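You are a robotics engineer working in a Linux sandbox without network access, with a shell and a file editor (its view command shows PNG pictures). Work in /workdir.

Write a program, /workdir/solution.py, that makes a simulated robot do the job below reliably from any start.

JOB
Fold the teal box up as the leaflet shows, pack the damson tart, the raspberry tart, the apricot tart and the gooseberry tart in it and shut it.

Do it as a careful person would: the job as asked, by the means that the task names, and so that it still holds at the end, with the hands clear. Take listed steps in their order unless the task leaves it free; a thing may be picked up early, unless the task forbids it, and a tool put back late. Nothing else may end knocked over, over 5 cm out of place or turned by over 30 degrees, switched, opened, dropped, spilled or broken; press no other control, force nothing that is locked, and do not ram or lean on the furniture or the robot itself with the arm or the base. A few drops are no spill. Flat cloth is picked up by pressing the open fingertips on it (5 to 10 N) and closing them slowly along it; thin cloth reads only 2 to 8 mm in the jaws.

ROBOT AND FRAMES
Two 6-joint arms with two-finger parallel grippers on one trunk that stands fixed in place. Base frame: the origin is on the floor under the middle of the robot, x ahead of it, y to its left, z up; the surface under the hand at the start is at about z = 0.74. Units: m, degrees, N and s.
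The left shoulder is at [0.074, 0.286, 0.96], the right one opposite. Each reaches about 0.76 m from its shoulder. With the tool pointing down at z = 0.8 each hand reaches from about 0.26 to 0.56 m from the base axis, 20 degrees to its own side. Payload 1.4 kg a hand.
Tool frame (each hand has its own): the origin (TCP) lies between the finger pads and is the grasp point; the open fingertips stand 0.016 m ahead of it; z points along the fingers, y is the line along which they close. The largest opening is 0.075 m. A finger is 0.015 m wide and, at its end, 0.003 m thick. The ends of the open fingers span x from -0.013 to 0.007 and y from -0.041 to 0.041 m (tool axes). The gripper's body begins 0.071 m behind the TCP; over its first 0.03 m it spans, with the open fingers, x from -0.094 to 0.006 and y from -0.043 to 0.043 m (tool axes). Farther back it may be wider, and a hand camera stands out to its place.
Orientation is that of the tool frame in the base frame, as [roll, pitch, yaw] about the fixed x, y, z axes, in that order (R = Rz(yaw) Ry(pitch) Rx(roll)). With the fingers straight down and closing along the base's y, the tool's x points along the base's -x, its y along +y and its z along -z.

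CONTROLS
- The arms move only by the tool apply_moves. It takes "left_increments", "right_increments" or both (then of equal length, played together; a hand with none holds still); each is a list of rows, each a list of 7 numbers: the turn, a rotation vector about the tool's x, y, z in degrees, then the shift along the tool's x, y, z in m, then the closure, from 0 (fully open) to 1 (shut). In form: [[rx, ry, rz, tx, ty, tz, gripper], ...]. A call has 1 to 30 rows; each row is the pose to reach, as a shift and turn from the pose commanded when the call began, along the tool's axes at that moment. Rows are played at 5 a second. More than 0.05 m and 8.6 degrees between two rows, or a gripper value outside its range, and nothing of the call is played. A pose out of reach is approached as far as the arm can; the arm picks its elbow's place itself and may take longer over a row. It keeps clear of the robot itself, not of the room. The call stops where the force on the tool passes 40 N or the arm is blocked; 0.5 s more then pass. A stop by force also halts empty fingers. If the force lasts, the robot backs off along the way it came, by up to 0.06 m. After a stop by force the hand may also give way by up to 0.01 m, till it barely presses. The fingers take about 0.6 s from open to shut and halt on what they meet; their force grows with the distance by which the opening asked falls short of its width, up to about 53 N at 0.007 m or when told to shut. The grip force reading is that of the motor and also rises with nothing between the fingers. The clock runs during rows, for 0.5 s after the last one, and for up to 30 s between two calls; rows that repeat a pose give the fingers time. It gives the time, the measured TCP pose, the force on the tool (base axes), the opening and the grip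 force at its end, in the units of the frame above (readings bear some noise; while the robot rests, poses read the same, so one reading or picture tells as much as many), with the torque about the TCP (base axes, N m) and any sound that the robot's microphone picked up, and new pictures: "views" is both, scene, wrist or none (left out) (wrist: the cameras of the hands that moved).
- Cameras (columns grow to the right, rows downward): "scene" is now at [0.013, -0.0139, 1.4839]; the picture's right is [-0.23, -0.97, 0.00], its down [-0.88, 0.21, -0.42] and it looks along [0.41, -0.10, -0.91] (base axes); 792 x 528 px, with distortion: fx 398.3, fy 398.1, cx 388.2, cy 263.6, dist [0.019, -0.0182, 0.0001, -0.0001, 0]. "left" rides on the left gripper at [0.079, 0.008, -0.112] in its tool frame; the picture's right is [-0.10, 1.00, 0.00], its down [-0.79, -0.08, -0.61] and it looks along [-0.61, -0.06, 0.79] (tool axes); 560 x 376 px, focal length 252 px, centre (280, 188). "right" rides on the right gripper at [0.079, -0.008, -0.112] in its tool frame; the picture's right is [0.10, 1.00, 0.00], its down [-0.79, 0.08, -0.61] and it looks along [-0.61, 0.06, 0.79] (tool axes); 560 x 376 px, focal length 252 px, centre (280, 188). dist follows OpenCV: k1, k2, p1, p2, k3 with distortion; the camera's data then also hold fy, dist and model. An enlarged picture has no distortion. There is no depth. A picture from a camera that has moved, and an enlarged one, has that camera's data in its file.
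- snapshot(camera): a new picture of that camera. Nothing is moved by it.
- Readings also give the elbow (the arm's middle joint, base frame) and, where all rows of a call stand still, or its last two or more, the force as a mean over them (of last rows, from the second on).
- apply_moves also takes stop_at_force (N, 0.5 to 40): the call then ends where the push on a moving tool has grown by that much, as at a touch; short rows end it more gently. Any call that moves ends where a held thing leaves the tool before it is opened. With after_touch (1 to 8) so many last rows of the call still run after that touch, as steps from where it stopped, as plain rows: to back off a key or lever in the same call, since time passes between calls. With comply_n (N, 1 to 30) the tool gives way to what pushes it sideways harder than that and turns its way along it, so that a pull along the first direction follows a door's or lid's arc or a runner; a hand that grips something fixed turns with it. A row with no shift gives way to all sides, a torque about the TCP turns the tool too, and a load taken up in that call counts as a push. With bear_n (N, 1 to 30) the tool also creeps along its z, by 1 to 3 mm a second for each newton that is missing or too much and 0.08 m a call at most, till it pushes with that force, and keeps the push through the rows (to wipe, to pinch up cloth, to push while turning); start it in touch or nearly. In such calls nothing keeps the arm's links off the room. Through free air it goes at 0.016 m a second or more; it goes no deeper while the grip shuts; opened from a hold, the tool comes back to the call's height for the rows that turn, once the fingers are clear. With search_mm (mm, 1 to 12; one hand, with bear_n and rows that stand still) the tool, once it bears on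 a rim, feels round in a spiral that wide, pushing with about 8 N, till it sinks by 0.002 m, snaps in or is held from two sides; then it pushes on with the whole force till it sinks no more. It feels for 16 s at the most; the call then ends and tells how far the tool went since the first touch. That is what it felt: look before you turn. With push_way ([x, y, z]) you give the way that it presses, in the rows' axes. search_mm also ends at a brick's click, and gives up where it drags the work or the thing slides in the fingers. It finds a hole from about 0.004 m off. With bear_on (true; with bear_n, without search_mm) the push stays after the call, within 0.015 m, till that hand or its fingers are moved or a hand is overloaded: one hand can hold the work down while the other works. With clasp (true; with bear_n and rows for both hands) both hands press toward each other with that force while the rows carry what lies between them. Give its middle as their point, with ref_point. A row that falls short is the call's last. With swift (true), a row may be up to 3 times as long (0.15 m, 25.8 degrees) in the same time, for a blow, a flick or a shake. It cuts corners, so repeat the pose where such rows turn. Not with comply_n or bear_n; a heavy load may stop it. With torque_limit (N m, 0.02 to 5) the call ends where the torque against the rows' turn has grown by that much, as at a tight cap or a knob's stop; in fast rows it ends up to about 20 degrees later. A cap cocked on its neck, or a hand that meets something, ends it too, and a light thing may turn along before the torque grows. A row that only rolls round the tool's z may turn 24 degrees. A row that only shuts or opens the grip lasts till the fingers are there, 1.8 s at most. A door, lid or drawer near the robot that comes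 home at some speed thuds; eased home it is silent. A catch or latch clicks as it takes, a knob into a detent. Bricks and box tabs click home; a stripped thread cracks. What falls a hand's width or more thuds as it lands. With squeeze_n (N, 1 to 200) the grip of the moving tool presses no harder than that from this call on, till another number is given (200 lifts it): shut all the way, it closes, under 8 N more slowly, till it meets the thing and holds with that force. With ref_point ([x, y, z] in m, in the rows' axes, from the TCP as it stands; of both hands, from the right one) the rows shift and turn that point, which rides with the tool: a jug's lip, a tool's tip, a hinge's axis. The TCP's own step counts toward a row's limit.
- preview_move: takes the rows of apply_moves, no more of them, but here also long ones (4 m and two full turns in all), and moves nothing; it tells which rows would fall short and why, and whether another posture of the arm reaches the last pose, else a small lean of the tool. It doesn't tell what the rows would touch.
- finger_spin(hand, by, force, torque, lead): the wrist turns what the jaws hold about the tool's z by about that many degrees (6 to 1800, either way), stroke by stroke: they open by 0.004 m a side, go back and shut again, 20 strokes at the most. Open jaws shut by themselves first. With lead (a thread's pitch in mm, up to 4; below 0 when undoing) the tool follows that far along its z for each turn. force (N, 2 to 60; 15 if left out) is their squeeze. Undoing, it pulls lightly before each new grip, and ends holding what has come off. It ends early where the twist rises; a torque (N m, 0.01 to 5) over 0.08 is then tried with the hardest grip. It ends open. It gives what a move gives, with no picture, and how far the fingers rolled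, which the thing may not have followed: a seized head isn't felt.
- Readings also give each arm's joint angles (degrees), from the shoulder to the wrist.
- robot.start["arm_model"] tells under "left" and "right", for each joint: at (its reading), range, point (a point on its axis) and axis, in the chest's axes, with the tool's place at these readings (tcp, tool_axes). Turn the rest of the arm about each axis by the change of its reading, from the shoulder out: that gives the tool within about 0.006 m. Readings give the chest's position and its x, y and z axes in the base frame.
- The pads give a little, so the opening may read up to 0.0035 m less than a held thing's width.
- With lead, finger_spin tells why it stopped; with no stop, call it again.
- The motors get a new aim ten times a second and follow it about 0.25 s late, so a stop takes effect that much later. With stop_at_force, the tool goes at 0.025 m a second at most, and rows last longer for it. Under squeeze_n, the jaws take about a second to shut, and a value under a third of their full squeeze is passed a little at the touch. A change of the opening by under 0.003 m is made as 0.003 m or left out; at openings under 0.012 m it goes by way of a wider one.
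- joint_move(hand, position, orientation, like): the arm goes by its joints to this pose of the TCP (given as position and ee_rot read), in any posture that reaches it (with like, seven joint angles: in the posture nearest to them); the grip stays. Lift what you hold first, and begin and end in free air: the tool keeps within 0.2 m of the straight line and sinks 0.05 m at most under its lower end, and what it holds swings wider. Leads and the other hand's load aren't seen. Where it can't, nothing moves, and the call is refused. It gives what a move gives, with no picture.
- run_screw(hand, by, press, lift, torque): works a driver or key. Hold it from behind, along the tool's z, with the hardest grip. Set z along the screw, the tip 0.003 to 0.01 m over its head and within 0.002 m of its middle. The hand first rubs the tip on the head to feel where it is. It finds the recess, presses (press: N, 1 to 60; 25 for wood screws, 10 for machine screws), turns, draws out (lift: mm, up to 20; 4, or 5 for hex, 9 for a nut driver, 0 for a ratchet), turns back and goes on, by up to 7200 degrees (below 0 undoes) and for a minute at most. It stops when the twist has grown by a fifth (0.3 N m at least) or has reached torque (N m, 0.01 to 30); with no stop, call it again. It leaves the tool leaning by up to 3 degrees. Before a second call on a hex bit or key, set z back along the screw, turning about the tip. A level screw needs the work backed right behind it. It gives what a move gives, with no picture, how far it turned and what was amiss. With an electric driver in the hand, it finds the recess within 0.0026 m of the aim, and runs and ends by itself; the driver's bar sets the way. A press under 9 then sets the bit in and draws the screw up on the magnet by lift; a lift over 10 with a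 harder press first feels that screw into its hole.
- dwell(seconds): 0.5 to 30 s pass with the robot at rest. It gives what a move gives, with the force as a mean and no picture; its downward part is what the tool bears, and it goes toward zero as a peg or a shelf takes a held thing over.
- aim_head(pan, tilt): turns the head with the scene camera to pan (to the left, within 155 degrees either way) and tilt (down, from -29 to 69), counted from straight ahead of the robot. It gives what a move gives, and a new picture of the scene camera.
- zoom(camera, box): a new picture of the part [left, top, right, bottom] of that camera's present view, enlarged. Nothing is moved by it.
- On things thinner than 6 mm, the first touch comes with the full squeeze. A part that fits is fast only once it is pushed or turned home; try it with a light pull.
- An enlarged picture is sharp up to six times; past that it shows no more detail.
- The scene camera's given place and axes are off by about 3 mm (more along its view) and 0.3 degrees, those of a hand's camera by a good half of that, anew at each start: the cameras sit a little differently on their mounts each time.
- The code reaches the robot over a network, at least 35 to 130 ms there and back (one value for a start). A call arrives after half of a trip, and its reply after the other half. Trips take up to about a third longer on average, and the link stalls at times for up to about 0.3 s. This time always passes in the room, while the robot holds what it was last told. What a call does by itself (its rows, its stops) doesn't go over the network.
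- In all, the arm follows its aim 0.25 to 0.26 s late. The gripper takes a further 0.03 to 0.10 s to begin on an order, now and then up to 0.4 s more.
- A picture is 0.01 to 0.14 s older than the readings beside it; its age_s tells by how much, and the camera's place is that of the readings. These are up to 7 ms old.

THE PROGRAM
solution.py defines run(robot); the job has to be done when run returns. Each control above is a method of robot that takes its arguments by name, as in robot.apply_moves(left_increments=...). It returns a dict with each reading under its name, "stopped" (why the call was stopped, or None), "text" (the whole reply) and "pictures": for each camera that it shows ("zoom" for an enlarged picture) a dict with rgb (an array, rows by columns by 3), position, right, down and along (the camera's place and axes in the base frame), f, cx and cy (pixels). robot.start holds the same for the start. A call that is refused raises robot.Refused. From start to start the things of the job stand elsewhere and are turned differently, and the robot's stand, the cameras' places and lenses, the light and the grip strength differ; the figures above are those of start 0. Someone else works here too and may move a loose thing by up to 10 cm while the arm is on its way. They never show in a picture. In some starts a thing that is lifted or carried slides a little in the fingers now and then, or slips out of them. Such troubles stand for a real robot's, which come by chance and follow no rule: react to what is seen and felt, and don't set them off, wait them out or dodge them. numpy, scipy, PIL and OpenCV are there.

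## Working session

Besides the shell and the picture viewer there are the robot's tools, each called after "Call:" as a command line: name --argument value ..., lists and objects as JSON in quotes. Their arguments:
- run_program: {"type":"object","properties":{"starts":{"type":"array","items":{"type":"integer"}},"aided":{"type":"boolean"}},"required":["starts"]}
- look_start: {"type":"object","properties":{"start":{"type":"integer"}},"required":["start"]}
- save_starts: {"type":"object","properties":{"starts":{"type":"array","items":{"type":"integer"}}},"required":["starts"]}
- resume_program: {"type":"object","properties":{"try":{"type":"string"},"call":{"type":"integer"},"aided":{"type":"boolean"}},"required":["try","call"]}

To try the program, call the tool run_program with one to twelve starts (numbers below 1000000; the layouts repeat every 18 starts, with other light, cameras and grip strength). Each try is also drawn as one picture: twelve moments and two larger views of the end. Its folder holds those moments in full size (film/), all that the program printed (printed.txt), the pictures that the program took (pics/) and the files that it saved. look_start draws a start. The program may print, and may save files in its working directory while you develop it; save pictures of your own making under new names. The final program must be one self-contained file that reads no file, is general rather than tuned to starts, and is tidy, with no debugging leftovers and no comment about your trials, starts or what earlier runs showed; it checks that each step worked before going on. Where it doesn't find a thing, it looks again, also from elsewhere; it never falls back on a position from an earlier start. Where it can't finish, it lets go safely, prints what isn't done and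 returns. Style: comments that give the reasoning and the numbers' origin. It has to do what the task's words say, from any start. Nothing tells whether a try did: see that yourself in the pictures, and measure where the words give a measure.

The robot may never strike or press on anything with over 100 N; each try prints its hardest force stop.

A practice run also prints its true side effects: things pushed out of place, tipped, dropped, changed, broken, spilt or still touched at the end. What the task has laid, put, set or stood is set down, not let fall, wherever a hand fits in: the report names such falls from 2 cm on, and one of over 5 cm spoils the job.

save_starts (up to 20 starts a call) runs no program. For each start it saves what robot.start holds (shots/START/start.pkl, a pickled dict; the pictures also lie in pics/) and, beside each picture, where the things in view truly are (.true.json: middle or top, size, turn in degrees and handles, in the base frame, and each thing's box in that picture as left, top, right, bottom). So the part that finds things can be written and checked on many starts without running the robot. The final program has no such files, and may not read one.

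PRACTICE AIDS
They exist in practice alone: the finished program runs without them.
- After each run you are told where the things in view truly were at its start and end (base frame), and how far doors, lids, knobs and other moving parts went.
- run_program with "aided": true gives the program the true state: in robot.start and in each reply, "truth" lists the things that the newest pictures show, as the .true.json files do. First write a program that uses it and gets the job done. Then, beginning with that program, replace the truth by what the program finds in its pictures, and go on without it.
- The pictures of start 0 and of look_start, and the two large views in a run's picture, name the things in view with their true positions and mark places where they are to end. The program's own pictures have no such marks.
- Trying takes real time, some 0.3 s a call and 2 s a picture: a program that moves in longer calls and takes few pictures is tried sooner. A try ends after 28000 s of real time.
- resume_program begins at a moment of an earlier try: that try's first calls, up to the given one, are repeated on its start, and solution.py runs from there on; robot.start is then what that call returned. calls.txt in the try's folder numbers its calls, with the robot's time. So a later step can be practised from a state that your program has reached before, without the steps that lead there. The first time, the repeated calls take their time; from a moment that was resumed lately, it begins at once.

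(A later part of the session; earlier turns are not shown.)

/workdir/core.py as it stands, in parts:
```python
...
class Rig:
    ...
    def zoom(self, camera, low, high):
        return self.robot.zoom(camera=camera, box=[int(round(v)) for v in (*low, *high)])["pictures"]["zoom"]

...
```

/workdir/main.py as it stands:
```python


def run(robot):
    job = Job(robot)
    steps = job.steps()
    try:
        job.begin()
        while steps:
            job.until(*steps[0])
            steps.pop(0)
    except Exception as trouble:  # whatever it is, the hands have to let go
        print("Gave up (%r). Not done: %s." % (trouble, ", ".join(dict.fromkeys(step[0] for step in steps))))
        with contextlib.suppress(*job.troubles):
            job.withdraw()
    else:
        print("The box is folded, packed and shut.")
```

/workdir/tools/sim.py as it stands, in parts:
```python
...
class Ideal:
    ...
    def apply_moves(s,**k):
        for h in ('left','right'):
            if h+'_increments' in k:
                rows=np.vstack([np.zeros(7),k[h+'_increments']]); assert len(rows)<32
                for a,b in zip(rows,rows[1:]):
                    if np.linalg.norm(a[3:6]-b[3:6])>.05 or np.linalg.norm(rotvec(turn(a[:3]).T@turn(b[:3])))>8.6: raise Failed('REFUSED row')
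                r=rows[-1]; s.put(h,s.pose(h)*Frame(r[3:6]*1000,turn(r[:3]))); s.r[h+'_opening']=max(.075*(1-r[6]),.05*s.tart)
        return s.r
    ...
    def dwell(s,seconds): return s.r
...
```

```bash
cd /workdir && cat tools/build.sh tools/final.sh; cat dev.py | head -120; cat keep/exp_whole.py 2>/dev/null; cat exp.py; cat tools/mont.py
```

```text
# usage: build.sh [RUN CALL]
cd /workdir && python3 - "$@" <<'P'
import sys,glob,pickle
t='\nSTATE = None\n'
if len(sys.argv)>2:
    S=pickle.load(open(glob.glob('runs/%s%s'%(sys.argv[1],'' if 'start' in sys.argv[1] else '*'))[0]+'/states.pkl','rb')); t='\nSTATE = %r\nCALL = %s\n'%(S[int(sys.argv[2])],sys.argv[2])
s=''.join(open(f).read() for f in 'core.py model.py sight.py paths.py steps.py dev.py exp.py'.split())+t
open('solution.py','w').write(s); exec(s)
P
cd /workdir && cat core.py model.py sight.py paths.py steps.py main.py > solution.py && python3 -c "import solution" && wc -l solution.py && md5sum solution.py


# ---------------------------------------------------------------- practice only
import pickle, sys, time, traceback
np.set_printoptions(precision=1, suppress=True, linewidth=200)
NAMES = {'left side':'sideL','right side':'sideR','left front ear':'fearL','right front ear':'fearR','left back ear':'bearL','right back ear':'bearR',
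         'front wall':'front','wall top':'top','inner wall':'inner','back wall':'back','lid':'lid','lid flap':'flap','left lid wing':'wingL','right lid wing':'wingR'}
MID = {'base':(0,0,0),'sideL':(-105.6,0,0),'sideR':(105.6,0,0),'fearL':(-106,-112.7,0),'fearR':(106,-112.7,0),'bearL':(-106,110.7,0),'bearR':(106,110.7,0),
       'front':(0,-110.7,0),'top':(0,-138.1,0),'back':(0,110.8,0),'lid':(0,216.5,0),'flap':(0,317.5,0)}
class Spy:
    """counts the calls and keeps the newest truth"""
    def __init__(self, robot): self.robot, self.calls, self.truth, self.pics = robot, 0, robot.start.get('truth', []), 0; self.start, self.Refused = robot.start, robot.Refused
    def resume(self, calls):
        self.calls = calls; self.start = dict(self.dwell(seconds=.5)); self.start['pictures'] = {h: {'rgb': np.zeros((376, 560, 3))} for h in ('left', 'right')}; return self
    def __getattr__(self, name):
        def call(**k):
            self.calls += 1
            r = getattr(self.robot, name)(**k)
            if r.get('truth'): self.truth = r['truth']
            if name == 'zoom': self.pics += 1; self.zoomed = [self.pics, r['pictures']['zoom']['f'], r['pictures']['zoom']['cx']]
            if r.get('stopped'): say('   STOP #%d %s' % (self.calls, r['stopped'].split(';')[0].split('(the read')[0].replace('stopped in ', '').replace('the force on the tool passed its limit at', 'force')[:120]))
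            if 'thud' in r['text'].lower() or 'crack' in r['text'].lower(): say('   SOUND ' + r['text'][-200:])
            return r
        return call
LINES = []
def say(*a): print(*a); LINES.append(' '.join(map(str, a)))
TRUE = dict.fromkeys(PANELS, 0.0)
def truth(job):
    things = job.rig.robot.truth
    T = {t['name'][9:]: t for t in things if t['name'].startswith('teal box')}
    for k, n in NAMES.items():
        TRUE[n] = T[k]['now'] if k in T else job.angles[n]
    tarts = {t['name'].split()[0]: vec(*t['centre']) * 1000 - 9 * EZ for t in things if t['name'].endswith('tart')}
    F = panel_frames(TRUE); A, B = [], []
    for k, n in list(NAMES.items()) + [('', 'base')]:
        if k in T and n in MID: A.append(F[n](MID[n])[:2]); B.append(np.array(T[k]['centre'][:2]) * 1000)
    if len(A) < 3: return None, TRUE, tarts
    A, B = np.array(A), np.array(B); a, b = A - A.mean(0), B - B.mean(0)
    yaw = atan2((a[:,0]*b[:,1]-a[:,1]*b[:,0]).sum(), (a*b).sum()); c = B.mean(0) - turn(yaw*EZ)[:2,:2] @ A.mean(0)
    return level(*c, 740, yaw), TRUE, tarts
SCORE = [0]
_sight_box = sight_box
def sight_box(*a):
    r = _sight_box(*a); SCORE.append(r[0])
    return r
_find_tart, LOW = find_tart, {}
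def find_tart(view, name, middle, reach, cell, table):
    r = _find_tart(view, name, middle, reach, cell, table)
    if cell < 1 and 0.3 < r[1] < min(0.5, LOW.get(name, 1) - 0.03): LOW[name] = r[1]; say('  weak %s %.2f' % (name, r[1]))
    return r
VERBOSE = [0]; STATES = {}
def save(job):
    state = dict(zoom=job.rig.robot.zoomed, job={k: v for k, v in vars(job).items() if k in ('box', 'angles', 'guesses', 'table', 'boards', 'signs', 'tarts', 'things') or type(v) in (int, float, bool, np.bool_)},
        arms=[{k: getattr(a, k) for k in ('error', 'mount', 'calibrated', 'parked')} for a in (job.left, job.right)], head=job.head.error, clicks=job.rig.clicks)
    def plain(v):
        if isinstance(v, Frame): return ('F', v.p.round(3).tolist(), rotvec(v.R).round(5).tolist())
        if isinstance(v, np.ndarray): return ('A', v.round(3).tolist())
        if isinstance(v, dict): return {k: plain(x) for k, x in v.items() if k != 'things'}
        if isinstance(v, list): return [plain(x) for x in v]
        return v.item() if isinstance(v, np.generic) else v
    STATES[job.rig.robot.calls] = plain(state); pickle.dump(STATES, open('states.pkl', 'wb'))
def restore(job, S):
    def rich(v):
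        if isinstance(v, tuple) and v[0] == 'F': return Frame(v[1], turn(v[2]))
        if isinstance(v, tuple) and v[0] == 'A': return np.array(v[1])
        if isinstance(v, dict): return {k: rich(x) for k, x in v.items()}
        return [rich(x) for x in v] if isinstance(v, list) else v
    S = rich(S); vars(job).update(S['job']); job.head.error = S['head']; job.rig.clicks = S['clicks']; job.take_stock(); job.table = job.table or [vec(243,-470,740),vec(760,740,740)]
    for arm, a in zip((job.left, job.right), S['arms']):
        vars(arm).update(a); arm.correct(arm.error); arm.take(job.rig.reply); arm.settle(); arm.way.opening = 0 if arm.opening < 2 else arm.opening; job.rig.sync(arm)
def watch(job):
    look, move, choose, arrange, shift = job.look, job.rig.move, job.choose, job.arrange, job.shift
    shown = dict(job.angles)
    def looked():
        del SCORE[:]; look(); box, T, tarts = truth(job); save(job)
        s = '#%d s%.0f%s (%.0f %.0f %.0f)' % (job.rig.robot.calls, 100 * max(SCORE), '!' * ((len(SCORE) - 1) // 3), *job.box.p[:2], job.box.yaw)
        for k, v in job.angles.items():
            if (abs(v - shown[k]) > 3.5 and not (k != 'front' and v == LOCKED.get(k))) or (box and abs(v - T[k]) > 4 and k not in ('top', 'inner')): s += ' %s=%.0f' % (k, v) + ('(%.0f)' % T[k] if box and abs(T[k] - v) > 2 else ''); shown[k] = v
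        for k in FILLINGS:
            if job.angles['lid'] > 80: pass
            elif k not in job.tarts: s += ' no-' + k
            elif k in tarts and np.abs(job.tarts[k] - tarts[k]).max() > 11: s += ' %s off %s' % (k, job.tarts[k] - tarts[k])
            elif job.is_packed(k) and k not in shown: s += ' %s at %s' % (k, job.box.local(job.tarts[k])[:2]); shown[k] = 1
        if len(job.boards) != 1 or len(job.signs) != 1: s += ' boards %d signs %d' % (len(job.boards), len(job.signs))
        say(s + (' clicks %d' % job.rig.clicks if job.rig.clicks != shown.get('c', 0) else '')); shown['c'] = job.rig.clicks
    def arranged(*a, **k):
        t = time.time(); plans = arrange(*a, **k); say('  %s %s' % (sys._getframe(1).f_code.co_name, ' '.join('%s%.0f' % (p.arm.name[0], p.merit) for p in plans))); return plans
    def shifted(goal, paths, slide): say('  %s>(%.0f %.0f %.0f)' % ('-~'[paths is dragging], *goal.p[:2], goal.yaw)); r = shift(goal, paths, slide); r or say('NO'); return r
    def traced(arm, ways, *a, **k):
        stop = move(arm, ways, *a, **k)
        f = sys._getframe(1)
        while f.f_code.co_name in ('jaws', 'reach'): f = f.f_back
        if VERBOSE[0] and job.box and f.f_code.co_name != 'travel':
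            w = arm.way; at = job.box.local(arm.tool(w.at)); e = at - job.box.local(w.tool(w.at)); old = dict(TRUE); T = truth(job)[1]
            print('    %s:%s at' % (f.f_code.co_name, arm.name[0]), at, 'e', e, 'F', (arm.force @ job.box.R).round(), 'o%.1f g%.0f' % (arm.opening, arm.grip),
                  ' '.join('%s=%.0f' % (k, v) for k, v in T.items() if abs(v - old[k]) > 1), 'CLICK' if 'click' in job.rig.reply['text'].lower() else '')
        return stop
    job.look, job.rig.move, job.arrange, job.shift = looked, traced, arranged, shifted
def run(robot):
    job = Job(Spy(robot).resume(CALL) if STATE else Spy(robot)); watch(job); t = time.time()
    try:
        if STATE: restore(job, STATE)
        main(job)
    except Exception: say(traceback.format_exc()[-700:] if sys.exc_info()[0] is not Failed else 'FAILED %s' % sys.exc_info()[1])
    print('END calls %d real %.0fs' % (job.rig.robot.calls, time.time() - t)); print('\n' * 3000 + LINES[-1][-100:])
TAIL = 2
def do(job, first=0, last=99):
    for what, done, *act in job.steps()[first:last]:
        if not done(): say('==', act[1] if len(act) > 1 and isinstance(act[1], str) else what)
        job.until(what, done, *act)
def probe(job, arm, tag=''):
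    """the true fingertips, from the hand's camera"""
    job.rig.wait(.5); view = View(job.rig.zoom(arm.name, (0, 0), (560, 376)), arm.tool * arm.mount)
    view.teal[hand_shadow(view, arm.mount, arm.opening)] = np.nan
    seen = fit_box(view, job.box, job.angles, (12, 8, 5, 3, 2, 1.5, 1.5), vec(30, 30, 15, 4, 4, 4))[0]
    f = lambda box, tool: '%s %s' % tuple(box.local(tool(fingertip(s, arm.opening))) for s in (1, -1))
    print('  probe', tag, 'cam', f(seen, arm.tool), 'read', f(job.box, arm.tool), 'plan', f(job.box, arm.way.tool), 'o%.1f' % arm.opening, border_score(view, seen, job.angles))
def snap(job, lo=(-90,-110,0), hi=(90,110,130)):
    job.head.view(job.box(np.array(list(itertools.product(*zip(lo, hi))), float)), 5)
    print('      ', ' '.join('%s=%.0f' % (NAMES[t['name'][9:]], t['now']) for t in job.rig.robot.truth if 'now' in t and NAMES[t['name'][9:]] in family('back')))
def trace(job):
    move = job.rig.move
    def traced(arm, ways, *a, **k):
        stop = move(arm, ways, *a, **k); f = sys._getframe(1)
        if f.f_code.co_name == 'roll_front' and 'squeeze_n' in k:
            T = truth(job)[1]; say('[%d o%.1f T%.0f/%.0f%s]' % (k['squeeze_n'], arm.opening, T['top'], T['front'] + T['top'] + T['inner'], ' C' * job.rig.reply['text'].count('click')))
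        if f.f_code.co_name == 'pinch' and 'squeeze_n' in k: w = arm.way; say('F%.0f/%.0f' % (arm.force[2], -w.tool.local(arm.tool(TIP))[1] * np.sign(w.at[1])))
        if f.f_code.co_name == 'jaws' and f.f_back.f_code.co_name == 'pinch': say('o%.0f' % arm.opening)
        return stop
    job.rig.move = traced
def main(job):
    trace(job); job.begin(); do(job)
def main(job):
    job.begin(); do(job, 1, 2); rig, arm = job.rig, job.right
    A = abs(job.box.p[0] - 482) < 8 and abs(job.box.p[1] - 118) < 8
    tests = [('pos', 38, 0, 2), ('pos', 33, 0, 2), ('sq', 3, 6, 5), ('sq', 6, 6, 3)] if A else [('fast', 44, 0, 6), ('pos', 44, 6, 6), ('pos', 28, 0, 2), ('pos', 42, 6, 4)]
    for name, (kind, value, push, n) in zip(FILLINGS, tests):
        place = job.tarts[name]; plan = next(Packing([place], [], job.angles).plans(rig, level(400, 60, TABLE, 0), job.things, 1))
        if plan.arm is not arm: say('left!'); continue
        hover, down = plan.legs[0][0], plan.legs[1][0]; job.go(arm, hover); p = job.find_tart(job.hand_view(arm), name, place); pick = down.tool + (p - place); s = '== %s %s %s %s' % (name, kind, value, push)
        for i in range(n):
            high = pick + (4 if push else 0) * EZ
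            rig.move(arm, [Way(high, 70)] * 2, step=10, squeeze_n=value if kind == 'sq' else 3 if value > 40 else 40); rig.jaws(arm, 60, rows=1)
            if kind == 'sq': rig.jaws(arm, 0, rows=1)
            elif kind == 'fast': rig.jaws(arm, value, rows=2)
            else: rig.move(arm, [Way(high, o) for o in list(range(value, 56, 4))[::-1] + [value]])
            s += ' | %.1f/%.1f' % (arm.opening, arm.grip)
            rig.move(arm, [Way(high + 20 * EZ)] * 2, step=20); s += ' %.1f/%.1f' % (arm.opening, arm.grip)
            if arm.opening > 20: rig.move(arm, [Way(high + (-push - .5) * EZ)] * 2, step=8); s += ' %.1f/%.1f F%.0f' % (arm.opening, arm.grip, arm.force[2])
            rig.jaws(arm, 70)
        rig.move(arm, [hover]); say(s)
    job.look()
import sys,cv2,glob,numpy as np
# usage: mont.py run pattern cols [width] [first] [last]
run=sorted(glob.glob('runs/'+sys.argv[1]+'*'))[-1]
fs=sorted(sum([glob.glob(run+'/pics/*'+p+'.png') for p in sys.argv[2].split(',')],[])); cols=int(sys.argv[3]); w=int(sys.argv[4]) if len(sys.argv)>4 else 792
if len(sys.argv)>5: fs=fs[int(sys.argv[5]):(int(sys.argv[6]) if len(sys.argv)>6 else None)]
ims=[]
for f in fs:
    im=cv2.resize(cv2.imread(f),(w,w*2//3),interpolation=cv2.INTER_AREA); im=(255*(im/255.)**0.7).astype(np.uint8)
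    cv2.putText(im,f.split('/')[-1][:-4],(3,14),0,0.5,(0,255,255),1); ims.append(im)
while len(ims)%cols: ims.append(0*ims[0])
cv2.imwrite('/tmp/a.png',np.vstack([np.hstack(ims[i:i+cols]) for i in range(0,len(ims),cols)]))
```

```bash
cd /workdir && ls runs/089_start116/pics | grep png | tail -48 | tr '\n' ' '; python3 tools/mont.py 089_start116 zoom 3 660 -38 -32
```

```text
493_zoom.png 504_zoom.png 505_zoom.png 509_zoom.png 520_zoom.png 521_zoom.png 523_zoom.png 535_zoom.png 536_zoom.png 538_zoom.png 550_zoom.png 551_zoom.png 554_zoom.png 563_zoom.png 564_zoom.png 567_zoom.png 575_zoom.png 576_zoom.png 579_zoom.png 587_zoom.png 588_zoom.png 591_zoom.png 600_zoom.png 601_zoom.png 604_zoom.png 612_zoom.png 613_zoom.png 616_zoom.png 624_zoom.png 625_zoom.png 629_zoom.png 637_zoom.png 638_zoom.png 641_zoom.png 649_zoom.png 650_zoom.png 653_zoom.png 661_zoom.png 662_zoom.png 666_zoom.png 674_zoom.png 675_zoom.png 678_zoom.png 686_zoom.png 687_zoom.png 690_zoom.png 698_zoom.png 699_zoom.png 
```

View /tmp/a.png

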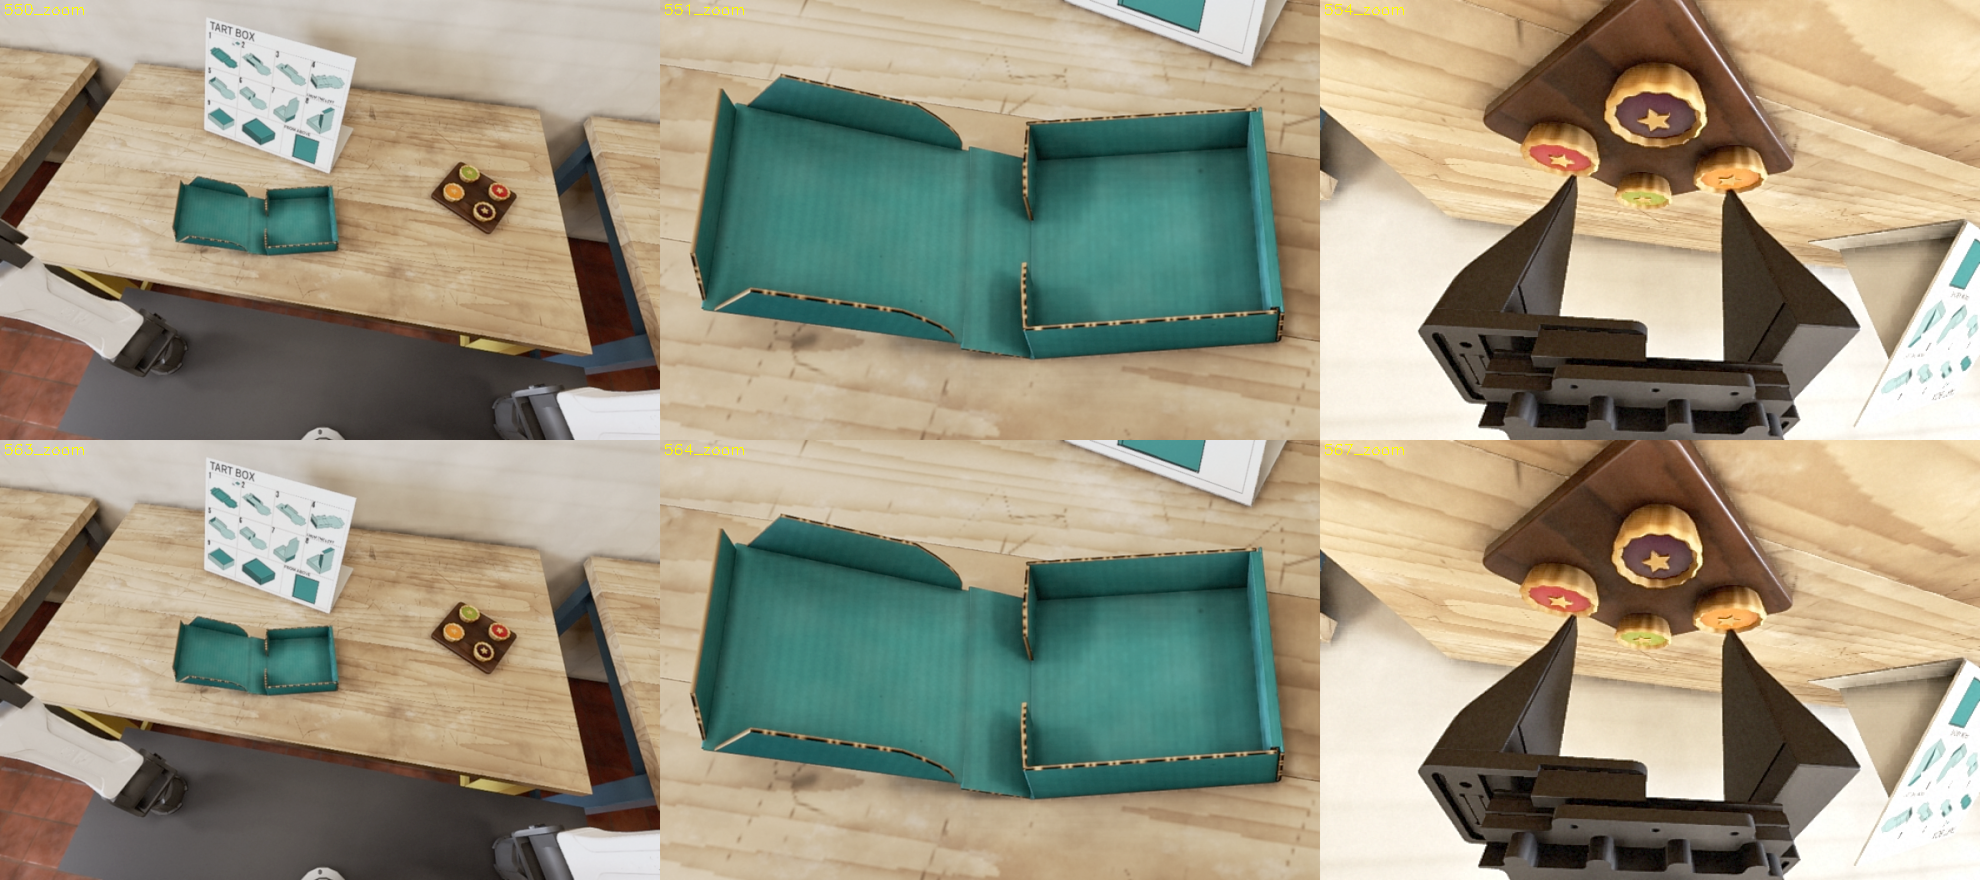

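```bash
cd /workdir && ls -d runs/08[4-7]* ; for d in runs/087* runs/086*; do echo $d; grep -v '^$' $d/printed.txt | cut -c1-700 | tail -8; done; python3 - <<'P'
import json,glob
print(open('runs/089_start116/pics/554_zoom.json').read()[:900])
P
sed -n 495,502p runs/089_start116/calls.txt; grep -n "dwell" runs/089_start109/calls.txt | tail -7
```

```text
runs/084_start80
runs/085_start80
runs/086_start80
runs/087_start75
runs/087_start79
runs/087_start75
== damson fast 44 0 | 44.9/2.8 45.1/2.5 45.1/2.8 F4 | 46.3/1.3 46.6/2.0 46.6/2.0 F2 | 44.4/2.3 44.6/3.4 44.6/3.0 F2 | 44.6/3.0 44.6/2.8 44.6/3.1 F1 | 44.6/2.7 44.6/2.9 44.6/3.7 F-0 | 45.6/2.7 45.4/3.0 45.4/2.5 F1
   STOP #111 row 5 (right hand): the held thing left the tool
== raspberry pos 44 6 | 45.1/2.5 45.1/2.3 44.9/2.7 F6 | 46.6/1.9 46.6/2.4 45.1/0.5 F0 | 45.1/2.5 45.1/2.8 45.4/4.4 F6 | 46.6/1.7 46.6/2.4 46.8/2.8 F5 | 45.4/6.3 44.6/3.2 44.6/2.8 F5 | 46.1/5.5 45.4/3.1 45.4/2.5 F5
== apricot pos 28 0 | 29.8/16.2 29.3/14.8 29.5/14.8 F2 | 29.5/14.1 29.5/13.8 29.5/14.2 F2
== gooseberry pos 42 6 | 42.2/4.7 42.2/4.1 42.2/5.0 F7 | 43.4/3.8 43.4/4.3 43.2/4.0 F6 | 45.1/2.5 45.1/2.6 44.9/1.8 F5 | 44.2/4.5 43.7/3.3 43.7/3.5 F6
#186 s97 (523 302 -12)
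END calls 186 real 190s
#186 s97 (523 302 -12)
runs/087_start79
   STOP #84 row 7 (right hand): the held thing left the tool
== raspberry pos 33 0 | 34.0/14.0 33.2/0.0 33.2/0.9 F12 | 32.4/2.6 32.4/2.3 32.4/2.9 F3
== apricot sq 3 6 | 45.6/6.9 44.8/3.1 44.8/2.3 F7 | 47.2/5.6 46.4/2.2 46.4/2.0 F6 | 48.0/1.8 44.4/2.9 44.4/2.3 F8 | 46.8/9.8 45.2/2.9 45.2/1.8 F5 | 47.2/9.3 44.8/3.2 44.8/2.7 F6
== gooseberry sq 6 6 | 46.4/2.9 43.2/4.8 43.2/3.8 F8 | 46.4/2.7 43.2/5.0 43.2/4.1 F7 | 44.8/9.9 44.0/4.3 42.4/10.0 F8
  weak raspberry 0.44
#148 s97 (482 118 -16)
END calls 148 real 150s
#148 s97 (482 118 -16)
runs/086_start80
    T30 22 B89 L87 F92 l [ 2.8 -2.4] r [0.5 0.6] box 4
    r 23 B89 L87 F92 l [ 2.8 -2.4] r [ 0.9 -1.5] box 4
    l 24 B87 L93 F87 l [ 2.9 -4.4] r [ 0.9 -1.6] box 4
    l 25 B87 L93 F87 l [ 1.  -1.1] r [ 0.9 -1.6] box 4
    l 26 B87 L93 F87 l [ 1.2 -1.5] r [ 0.9 -1.6] box 4
#809 s94 (425 134 15) back=88 lid=92 flap=90 bearL=82 wingL=89
END calls 809 real 199s
#809 s94 (425 134 15) back=88 lid=92 flap=90 bearL=82 wingL=89
{"position": [0.3993, -0.3655, 0.8644], "right": [-0.3022, 0.9527, -0.0326], "down": [0.2232, 0.104, 0.9692], "along": [0.9268, 0.2856, -0.2441], "f": 251.7, "cx": 280.0, "cy": 188.0, "age_s": 0.024}
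495 1274.0 s zoom
496 1285.9 s apply_moves
497 1286.9 s dwell
498 1287.0 s zoom
499 1288.8 s apply_moves
500 1293.2 s apply_moves
501 1294.0 s apply_moves
502 1295.3 s apply_moves
517:517 1323.2 s dwell
546:546 1395.9 s dwell
556:556 1425.2 s dwell
573:573 1465.2 s dwell
590:590 1504.2 s dwell
607:607 1541.7 s dwell
635:635 1622.6 s dwell
```

```bash
cd /workdir && mkdir -p keep/final2 && cp core.py model.py sight.py paths.py steps.py main.py solution.py keep/final2/ && cat > solution.py <<'P'
def run(robot):
    print(robot.start['text'][:900])
    for i in range(3):
        r = robot.dwell(seconds=0.5); print(r['right_opening'], r['right_gripper_force'], r['right_force'], r['right_position'])
    robot.zoom(camera='right', box=[100, 40, 460, 280])
P
```

```text
(no output)
```

Call:
resume_program --try "089_start116" --call 500 --aided true

```text
start 116: the program ran to its end; ended at 1296 s after 4 calls; force stops 1, the hardest at 40 N; side effects: sr tart damson broken; sr tart damson is still touched; picture: runs/090_start116/film.png
truly, at the start (base frame, m): teal box middle [0.388, 0.035, 0.741], turned -2.0 degrees; damson tart middle [0.526, -0.325, 0.761], turned -32.0 degrees; teal box inside top [0.388, 0.037, 0.743], turned -2.0 degrees; raspberry tart middle [0.598, -0.369, 0.761], turned -9.0 degrees; apricot tart middle [0.574, -0.248, 0.761], turned 14.0 degrees; gooseberry tart middle [0.645, -0.293, 0.761], turned 37.0 degrees; teal box left side middle [0.282, 0.039, 0.741], turned to 0.0 degrees (shut 90.0, open 0.0); teal box left back ear middle [0.286, 0.149, 0.741], turned to 0.0 degrees (shut 90.0, open 0.0); teal box left front ear middle [0.278, -0.074, 0.741], turned to -0.0 degrees (shut 90.0, open 0.0); teal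 box back wall middle [0.391, 0.146, 0.741], turned to -0.0 degrees (shut 90.0, open 0.0); teal box front wall middle [0.384, -0.076, 0.741], turned to -0.0 degrees (shut 90.0, open 0.0); teal box wall top middle [0.383, -0.103, 0.741], turned to -0.0 degrees (shut 90.0, open 0.0); teal box left lid wing middle [0.3, 0.258, 0.741], turned to 0.0 degrees (shut 90.0, open 0.0); teal box inner wall middle [0.382, -0.13, 0.741], turned to 0.0 degrees (shut 90.0, open 0.0); teal box right side middle [0.493, 0.031, 0.741], turned to 0.0 degrees (shut 90.0, open 0.0); teal box lid middle [0.395, 0.251, 0.741], turned to 0.0 degrees (shut 90.0, open 0.0)
truly, at the end (base frame, m): teal box middle [0.422, 0.138, 0.741], turned 14.0 degrees; damson tart middle [0.526, -0.323, 0.761], turned -32.0 degrees; teal box inside top [0.422, 0.139, 0.743], turned 14.0 degrees; raspberry tart middle [0.598, -0.369, 0.761], turned -9.0 degrees; apricot tart middle [0.574, -0.248, 0.761], turned 14.0 degrees; gooseberry tart middle [0.645, -0.293, 0.761], turned 37.0 degrees; cooling board middle [0.586, -0.309, 0.746], turned -32.0 degrees; teal box lid flap middle [0.357, 0.401, 0.858], turned to 71.6 degrees (shut 90.0, open 0.0); teal box front wall middle [0.444, 0.054, 0.766], turned to 89.4 degrees (shut 90.0, open 0.0); teal box wall top middle [0.443, 0.057, 0.79], turned to 84.9 degrees (shut 90.0, open 0.0); teal box left front ear middle [0.392, 0.044, 0.766], turned to 89.6 degrees (shut 90.0, open 0.0); teal box inner wall middle [0.442, 0.06, 0.766], turned to 94.2 degrees (shut 90.0, open 0.0); teal box right front ear middle [0.494, 0.07, 0.766], turned to 89.6 degrees (shut 90.0, open 0.0); teal box left lid wing middle [0.299, 0.309, 0.82], turned to 85.4 degrees (shut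 90.0, open 0.0); teal box lid middle [0.373, 0.333, 0.802], turned to -1.3 degrees (shut 90.0, open 0.0); teal box right lid wing middle [0.451, 0.347, 0.82], turned to 86.3 degrees (shut 90.0, open 0.0)
truly, parts that move: teal box left side turns from 90 (shut) to 0 (open) degrees: 0 at the start, 0 to 132 on the way, 89.2 at the end; teal box left back ear turns from 90 (shut) to 0 (open) degrees: 0 at the start, 0 to 149.3 on the way, 87.3 at the end; teal box left front ear turns from 90 (shut) to 0 (open) degrees: -0 at the start, -1.3 to 148.6 on the way, 89.6 at the end; teal box back wall turns from 90 (shut) to 0 (open) degrees: -0 at the start, -0.5 to 77 on the way, 28.4 at the end; teal box front wall turns from 90 (shut) to 0 (open) degrees: -0 at the start, -0 to 91.1 on the way, 89.4 at the end; teal box wall top turns from 90 (shut) to 0 (open) degrees: -0 at the start, -0 to 96.2 on the way, 84.9 at the end; teal box left lid wing turns from 90 (shut) to 0 (open) degrees: 0 at the start, 0 to 148.6 on the way, 85.4 at the end; teal box inner wall turns from 90 (shut) to 0 (open) degrees: 0 at the start, 0 to 106.1 on the way, 94.2 at the end
clock: 1293.2
left_position: [0.1647, 0.6231, 1.0433]
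left_ee_rot: [179.1, 18.5, -110.0]
left_force: [-0.7, -0.9, -1.7]
left_mean force: [-0.74, -2.88, -2.2]
left_wrist_torque: [0.01, 0.02, -0.03]
left_opening: 0.0423
left_gripper_force: 0.0
left_joint angles: [-71.7, 9.0, 0.0, 80.0, 72.5, 90.3, -1.6]
left_elbow: [0.0791, 0.3579, 1.2209]
right_position: [0.5211, -0.3265, 0.7786]
right_ee_rot: [178.1, 37.9, -167.7]
right_force: [0.4, -0.4, -0.3]
right_mean force: [-0.36, 0.12, 0.15]
right_wrist_torque: [0.0, 0.02, 0.01]
right_opening: 0.0422
right_gripper_force: 1.2
right_joint angles: [-6.7, 36.1, 0.0, 112.1, -4.0, 76.6, -15.3]
right_elbow: [0.2339, -0.32, 1.1728]
right joints allow a turn about the tool's z of: [140.0, -100.0]
chest position: [-0.0001, 0.0002, 0.9602]
chest axes: [[1.0, 0.0, 0.0], [0.0, 1.0, 0.0], [0.0, 0.0, 1.0]]
head pan, tilt: [10.0, 60.0]
stops so far: 1, the hardes
0.0422 0.9 [-0.1, 0.6, -0.1] [0.5211, -0.3265, 0.7786]
0.0422 1.1 [0.1, -0.1, -1.1] [0.5211, -0.3265, 0.7786]
0.0422 0.8 [0.9, 0.3, 0.3] [0.5211, -0.3265, 0.7786]
```

```bash
cd /workdir && cat > grip_exp.py <<'P'
def rows(os): return [[0, 0, 0, 0, 0, 0, min(1, max(0, 1 - o / 75))] for o in os]
def run(robot):
    clock = [robot.start['clock']]
    def go(os, **k):
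        r = robot.apply_moves(right_increments=rows(os), views='none', **k); t = r['clock'] - clock[0]; clock[0] = r['clock']
        go.r = r
        return '%.1f/%.1f(%.1fs)%s' % (r['right_opening'] * 1000, r['right_gripper_force'], t, '!' if r['stopped'] else '')
    def broken(): return go.r['right_opening'] * 1000 + 1.2 * go.r['right_gripper_force'] < 45
    test(go, broken)
P
cat grip_exp.py > solution.py; cat >> solution.py <<'P'
def test(go, broken):
    print('single', [go([o]) for o in (60, 57, 54, 51, 48, 45, 42, 42)])
    if broken(): return
    for sq in (1, 2, 3, 4):
        s = []
        for i in range(8):
            go([75] * 3, squeeze_n=sq)
            s.append(go([60, 54, 50, 46, 42, 42, 42]))
            if broken(): break
        print(sq, ' '.join(s))
        if broken(): return
P
```

```text
(no output)
```

Call:
resume_program --try "089_start116" --call 499

```text
start 116: the program ran to its end; ended at 1449 s after 72 calls; force stops 1, the hardest at 40 N; side effects: sr tart damson is still touched; picture: runs/091_start116/film.png
truly, at the start (base frame, m): teal box middle [0.388, 0.035, 0.741], turned -2.0 degrees; damson tart middle [0.526, -0.325, 0.761], turned -32.0 degrees; teal box inside top [0.388, 0.037, 0.743], turned -2.0 degrees; raspberry tart middle [0.598, -0.369, 0.761], turned -9.0 degrees; apricot tart middle [0.574, -0.248, 0.761], turned 14.0 degrees; gooseberry tart middle [0.645, -0.293, 0.761], turned 37.0 degrees; teal box left side middle [0.282, 0.039, 0.741], turned to 0.0 degrees (shut 90.0, open 0.0); teal box left back ear middle [0.286, 0.149, 0.741], turned to 0.0 degrees (shut 90.0, open 0.0); teal box left front ear middle [0.278, -0.074, 0.741], turned to -0.0 degrees (shut 90.0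, open 0.0); teal box back wall middle [0.391, 0.146, 0.741], turned to -0.0 degrees (shut 90.0, open 0.0); teal box front wall middle [0.384, -0.076, 0.741], turned to -0.0 degrees (shut 90.0, open 0.0); teal box wall top middle [0.383, -0.103, 0.741], turned to -0.0 degrees (shut 90.0, open 0.0); teal box left lid wing middle [0.3, 0.258, 0.741], turned to 0.0 degrees (shut 90.0, open 0.0); teal box inner wall middle [0.382, -0.13, 0.741], turned to 0.0 degrees (shut 90.0, open 0.0); teal box right side middle [0.493, 0.031, 0.741], turned to 0.0 degrees (shut 90.0, open 0.0); teal box lid middle [0.395, 0.251, 0.741], turned to 0.0 degrees (shut 90.0, open 0.0)
truly, at the end (base frame, m): teal box middle [0.422, 0.138, 0.741], turned 14.0 degrees; damson tart middle [0.526, -0.323, 0.761], turned -33.0 degrees; teal box inside top [0.422, 0.139, 0.743], turned 14.0 degrees; raspberry tart middle [0.597, -0.369, 0.761], turned -9.0 degrees; apricot tart middle [0.574, -0.248, 0.761], turned 14.0 degrees; gooseberry tart middle [0.645, -0.293, 0.761], turned 37.0 degrees; cooling board middle [0.586, -0.309, 0.746], turned -32.0 degrees; teal box lid flap middle [0.357, 0.401, 0.858], turned to 71.6 degrees (shut 90.0, open 0.0); teal box front wall middle [0.444, 0.054, 0.766], turned to 89.4 degrees (shut 90.0, open 0.0); teal box wall top middle [0.443, 0.057, 0.79], turned to 84.9 degrees (shut 90.0, open 0.0); teal box left front ear middle [0.392, 0.044, 0.766], turned to 89.6 degrees (shut 90.0, open 0.0); teal box inner wall middle [0.442, 0.06, 0.766], turned to 94.2 degrees (shut 90.0, open 0.0); teal box right front ear middle [0.494, 0.07, 0.766], turned to 89.6 degrees (shut 90.0, open 0.0); teal box left lid wing middle [0.299, 0.309, 0.82], turned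 to 85.4 degrees (shut 90.0, open 0.0); teal box lid middle [0.373, 0.333, 0.802], turned to -1.3 degrees (shut 90.0, open 0.0); teal box right lid wing middle [0.451, 0.347, 0.82], turned to 86.3 degrees (shut 90.0, open 0.0)
truly, parts that move: teal box left side turns from 90 (shut) to 0 (open) degrees: 0 at the start, 0 to 132 on the way, 89.2 at the end; teal box left back ear turns from 90 (shut) to 0 (open) degrees: 0 at the start, 0 to 149.3 on the way, 87.3 at the end; teal box left front ear turns from 90 (shut) to 0 (open) degrees: -0 at the start, -1.3 to 148.6 on the way, 89.6 at the end; teal box back wall turns from 90 (shut) to 0 (open) degrees: -0 at the start, -0.5 to 77 on the way, 28.4 at the end; teal box front wall turns from 90 (shut) to 0 (open) degrees: -0 at the start, -0 to 91.1 on the way, 89.4 at the end; teal box wall top turns from 90 (shut) to 0 (open) degrees: -0 at the start, -0 to 96.2 on the way, 84.9 at the end; teal box left lid wing turns from 90 (shut) to 0 (open) degrees: 0 at the start, 0 to 148.6 on the way, 85.4 at the end; teal box inner wall turns from 90 (shut) to 0 (open) degrees: 0 at the start, 0 to 106.1 on the way, 94.2 at the end
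single ['60.0/0.1(1.6s)', '55.9/0.0(0.8s)', '53.0/0.0(1.2s)', '50.2/0.3(1.3s)', '55.8/6.2(1.6s)', '45.7/1.8(0.8s)', '42.3/4.4(0.8s)', '42.3/4.0(0.7s)']
1 47.3/1.4(3.2s) 48.3/0.7(3.2s) 47.3/0.9(3.1s) 47.3/1.6(3.2s) 47.3/1.2(3.0s) 47.3/1.7(3.2s) 47.3/1.3(3.1s) 47.3/1.2(3.2s)
2 43.5/3.0(3.4s) 43.7/3.0(3.5s) 43.5/3.4(3.6s) 43.5/3.3(3.7s) 46.9/1.1(3.1s) 43.3/3.5(3.7s) 43.5/4.0(3.5s) 43.7/2.8(3.4s)
3 44.5/2.5(3.0s) 44.7/2.6(3.0s) 44.5/2.1(2.9s) 44.5/2.6(3.0s) 44.9/2.4(3.0s) 44.7/1.5(3.1s) 44.7/3.3(2.8s) 44.5/2.4(3.2s)
4 41.1/6.2(4.3s)! 40.6/6.1(3.8s)! 40.6/6.4(3.9s)! 40.8/5.8(3.9s)! 44.0/2.5(3.4s) 44.0/3.3(3.0s) 41.0/6.0(3.8s)! 40.6/6.0(3.7s)!
```

```bash
cd /workdir && cat grip_exp.py > solution.py; cat >> solution.py <<'P'
def test(go, broken):
    print('single', [go([o], squeeze_n=200) for o in (60, 57, 54, 51, 48, 45, 42, 42)])
    if broken(): return
    for sq, os in ((200, [60, 54, 50, 46, 42, 42, 42]), (200, [42]), (30, [60, 54, 50, 46, 42, 42, 42]), (15, [60, 54, 50, 46, 42, 42, 42]), (200, [60, 55, 51, 47, 43, 43])):
        s = []
        for i in range(12):
            go([75] * 2, squeeze_n=sq)
            s.append(go(os))
            if go.r['stopped']: print(go.r['stopped'][:60])
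            if broken(): break
        print(sq, os, ' '.join(s))
        if broken(): return
P
```

```text
(no output)
```

Call:
resume_program --try "089_start116" --call 499

```text
start 116: the program ran to its end; ended at 1300 s after 10 calls; force stops 0; side effects: sr tart damson broken; sr tart damson is still touched; picture: runs/092_start116/film.png
truly, at the start (base frame, m): teal box middle [0.388, 0.035, 0.741], turned -2.0 degrees; damson tart middle [0.526, -0.325, 0.761], turned -32.0 degrees; teal box inside top [0.388, 0.037, 0.743], turned -2.0 degrees; raspberry tart middle [0.598, -0.369, 0.761], turned -9.0 degrees; apricot tart middle [0.574, -0.248, 0.761], turned 14.0 degrees; gooseberry tart middle [0.645, -0.293, 0.761], turned 37.0 degrees; teal box left side middle [0.282, 0.039, 0.741], turned to 0.0 degrees (shut 90.0, open 0.0); teal box left back ear middle [0.286, 0.149, 0.741], turned to 0.0 degrees (shut 90.0, open 0.0); teal box left front ear middle [0.278, -0.074, 0.741], turned to -0.0 degrees (shut 90.0, open 0.0); teal box back wall middle [0.391, 0.146, 0.741], turned to -0.0 degrees (shut 90.0, open 0.0); teal box front wall middle [0.384, -0.076, 0.741], turned to -0.0 degrees (shut 90.0, open 0.0); teal box wall top middle [0.383, -0.103, 0.741], turned to -0.0 degrees (shut 90.0, open 0.0); teal box left lid wing middle [0.3, 0.258, 0.741], turned to 0.0 degrees (shut 90.0, open 0.0); teal box inner wall middle [0.382, -0.13, 0.741], turned to 0.0 degrees (shut 90.0, open 0.0); teal box right side middle [0.493, 0.031, 0.741], turned to 0.0 degrees (shut 90.0, open 0.0); teal box lid middle [0.395, 0.251, 0.741], turned to 0.0 degrees (shut 90.0, open 0.0)
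truly, at the end (base frame, m): teal box middle [0.422, 0.138, 0.741], turned 14.0 degrees; damson tart middle [0.526, -0.323, 0.761], turned -32.0 degrees; teal box inside top [0.422, 0.139, 0.743], turned 14.0 degrees; raspberry tart middle [0.598, -0.369, 0.761], turned -9.0 degrees; apricot tart middle [0.574, -0.248, 0.761], turned 14.0 degrees; gooseberry tart middle [0.645, -0.293, 0.761], turned 37.0 degrees; cooling board middle [0.586, -0.309, 0.746], turned -32.0 degrees; teal box lid flap middle [0.357, 0.401, 0.858], turned to 71.6 degrees (shut 90.0, open 0.0); teal box front wall middle [0.444, 0.054, 0.766], turned to 89.4 degrees (shut 90.0, open 0.0); teal box wall top middle [0.443, 0.057, 0.79], turned to 84.9 degrees (shut 90.0, open 0.0); teal box inner wall middle [0.442, 0.06, 0.766], turned to 94.2 degrees (shut 90.0, open 0.0); teal box left lid wing middle [0.299, 0.309, 0.82], turned to 85.4 degrees (shut 90.0, open 0.0); teal box lid middle [0.373, 0.333, 0.802], turned to -1.3 degrees (shut 90.0, open 0.0); teal box right lid wing middle [0.451, 0.347, 0.82], turned to 86.3 degrees (shut 90.0, open 0.0)
truly, parts that move: teal box left side turns from 90 (shut) to 0 (open) degrees: 0 at the start, 0 to 0 on the way, 0 at the end; teal box left back ear turns from 90 (shut) to 0 (open) degrees: 0 at the start, 0 to 0 on the way, 0 at the end; teal box left front ear turns from 90 (shut) to 0 (open) degrees: -0 at the start, -0 to -0 on the way, -0 at the end; teal box back wall turns from 90 (shut) to 0 (open) degrees: -0 at the start, -0 to -0 on the way, -0 at the end; teal box front wall turns from 90 (shut) to 0 (open) degrees: -0 at the start, -0 to 89.4 on the way, 89.4 at the end; teal box wall top turns from 90 (shut) to 0 (open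) degrees: -0 at the start, -0 to 84.9 on the way, 84.9 at the end; teal box left lid wing turns from 90 (shut) to 0 (open) degrees: 0 at the start, 0 to 85.4 on the way, 85.4 at the end; teal box inner wall turns from 90 (shut) to 0 (open) degrees: 0 at the start, 0 to 94.2 on the way, 94.2 at the end
single ['59.8/0.1(1.0s)', '57.0/0.0(0.8s)', '53.9/0.0(1.2s)', '50.8/0.0(1.3s)', '47.3/1.7(1.4s)!', '44.5/2.3(0.9s)!', '41.5/5.4(0.9s)!', '41.5/4.9(0.8s)']
stopped in row 6 (right hand): the held thing left the tool;
200 [60, 54, 50, 46, 42, 42, 42] 41.1/2.6(1.7s)!
```

```bash
cd /workdir && python3 - <<'P'
for r in ('089_start111','089_start109','089_start103','089_start106','088_start91','088_start96'):
    L=[l.split() for l in open('runs/%s/calls.txt'%r) if l[0].isdigit()]
    print(r)
    idx=[i for i,l in enumerate(L) if l[3]=='dwell' and i>300 and L[i+1][3]=='zoom']
    for i in idx[:6]:
        print('  ',' '.join('%s%s:%.1f'%(L[j][0],L[j][3][0],float(L[j][1])-float(L[j-1][1])) for j in range(i+2,i+12)))
P
```

```text
089_start111
   582a:1.9 583a:3.3 584a:2.1 585z:0.1 586a:3.1 587a:1.5 588a:1.5 589a:1.9 590a:6.8 591a:4.3
   599a:1.9 600a:3.5 601a:2.6 602a:0.9 603a:1.5 604a:1.6 605a:6.8 606a:2.9 607j:0.8 608z:0.2
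   614a:1.0 615a:1.2 616a:1.7 617a:6.7 618a:2.7 619j:0.9 620z:0.2 621z:0.2 622a:8.8 623a:2.6
   626a:1.0 627a:1.3 628a:1.6 629a:6.7 630a:2.7 631j:0.9 632z:0.1 633z:0.3 634a:8.7 635a:2.7
   638a:0.9 639a:1.3 640a:1.7 641a:6.7 642a:2.7 643j:0.8 644z:0.2 645z:0.3 646a:8.7 647a:2.7
   650a:0.9 651a:1.3 652a:1.6 653a:6.8 654a:2.6 655j:0.9 656z:0.1 657z:0.3 658a:8.8 659a:2.7
089_start109
   558a:1.8 559a:3.0 560a:1.4 561z:0.0 562a:4.8 563a:0.8 564a:1.4 565a:1.6 566a:6.7 567a:4.5
   575a:1.8 576a:3.0 577a:2.4 578z:0.1 579a:2.8 580a:1.4 581a:1.4 582a:1.7 583a:6.7 584a:4.0
   592a:1.9 593a:2.9 594a:1.6 595z:0.1 596a:3.2 597a:1.4 598a:1.4 599a:1.7 600a:6.7 601a:4.3
   609a:1.8 610a:3.0 611a:2.2 612z:0.1 613a:2.6 614a:1.4 615a:1.4 616a:1.8 617a:6.6 618a:4.2
089_start103
   522a:1.9 523a:3.1 524a:1.4 525a:0.9 526a:1.4 527a:1.7 528a:5.8 529j:0.9 530z:0.1 531z:0.3
   535a:1.9 536a:4.0 537a:3.5 538z:0.2 539a:3.2 540a:1.5 541a:1.4 542a:1.9 543a:6.8 544a:6.5
   552a:2.0 553a:3.2 554a:3.1 555z:0.1 556a:2.7 557a:1.4 558a:1.5 559a:1.8 560a:6.9 561a:5.2
   568a:1.9 569a:3.8 570a:3.9 571z:0.1 572a:3.3 573a:1.4 574a:1.5 575a:1.8 576a:6.7 577a:4.5
   584a:1.9 585a:3.3 586a:3.4 587z:0.2 588a:2.7 589a:1.4 590a:1.9 591a:1.9 592a:6.7 593a:4.2
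089_start106
   502a:1.9 503a:3.2 504a:2.8 505z:0.1 506a:3.0 507a:1.4 508a:1.4 509a:1.9 510a:6.6 511a:4.7
   519a:1.9 520a:3.6 521a:2.6 522z:0.1 523a:2.6 524a:1.4 525a:1.5 526a:1.8 527a:6.7 528a:4.0
   535a:1.8 536a:3.2 537a:1.2 538a:0.8 539a:1.4 540a:1.7 541a:6.2 542j:0.8 543z:0.1 544z:0.2
   548a:1.9 549a:3.0 550a:3.4 551z:0.1 552a:3.1 553a:1.4 554a:1.8 555a:1.8 556a:6.6 557a:4.5
   565a:1.9 566a:3.7 567a:3.0 568z:0.1 569a:2.5 570a:1.4 571a:1.4 572a:1.8 573a:6.7 574a:3.8
088_start91
   489a:1.9 490a:3.4 491a:3.8 492z:0.1 493a:2.4 494a:1.4 495a:1.8 496a:6.7 497a:4.4 498j:0.8
   505a:1.9 506a:3.7 507a:4.0 508z:0.1 509a:2.5 510a:1.4 511a:1.8 512a:6.6 513a:4.0 514j:0.8
   521a:1.9 522a:3.7 523a:4.1 524a:0.8 525a:1.4 526a:1.6 527a:6.7 528a:4.4 529j:0.8 530z:0.1
   536a:1.8 537a:3.0 538a:3.5 539z:0.1 540a:2.4 541a:1.4 542a:1.8 543a:6.7 544a:4.2 545j:0.8
088_start96
   508a:1.9 509a:3.5 510a:5.3 511z:0.1 512a:2.4 513a:1.4 514a:1.8 515a:6.7 516a:4.4 517j:0.8
   524a:1.9 525a:3.2 526a:4.6 527z:0.1 528a:2.4 529a:1.5 530a:1.8 531a:6.7 532a:4.6 533j:0.8
   539a:0.8 540a:1.3 541a:1.6 542a:6.4 543j:0.9 544z:0.1 545z:0.2 546a:8.2 547d:1.1 548z:0.1
   549a:1.9 550a:3.5 551a:1.3 552a:0.8 553a:1.4 554a:1.6 555a:6.5 556j:0.8 557z:0.1 558z:0.1
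   562a:1.9 563a:3.0 564a:4.6 565z:0.1 566a:2.4 567a:1.4 568a:1.8 569a:6.7 570a:4.2 571j:0.8
   578a:1.9 579a:3.8 580a:3.8 581z:0.1 582a:2.4 583a:1.5 584a:1.8 585a:6.7 586a:4.3 587j:0.8
```

```bash
cd /workdir && cat > solution.py <<'P'
def run(robot):
    r = robot.start
    print(r['stopped'], r['right_opening'], r['right_gripper_force'], r['right_position'], r['text'][-300:])
    for i in range(2):
        r = robot.dwell(seconds=0.5); print(r['right_opening'], r['right_gripper_force'])
    robot.zoom(camera='right', box=[0, 0, 560, 376])
P
```

```text
(no output)
```

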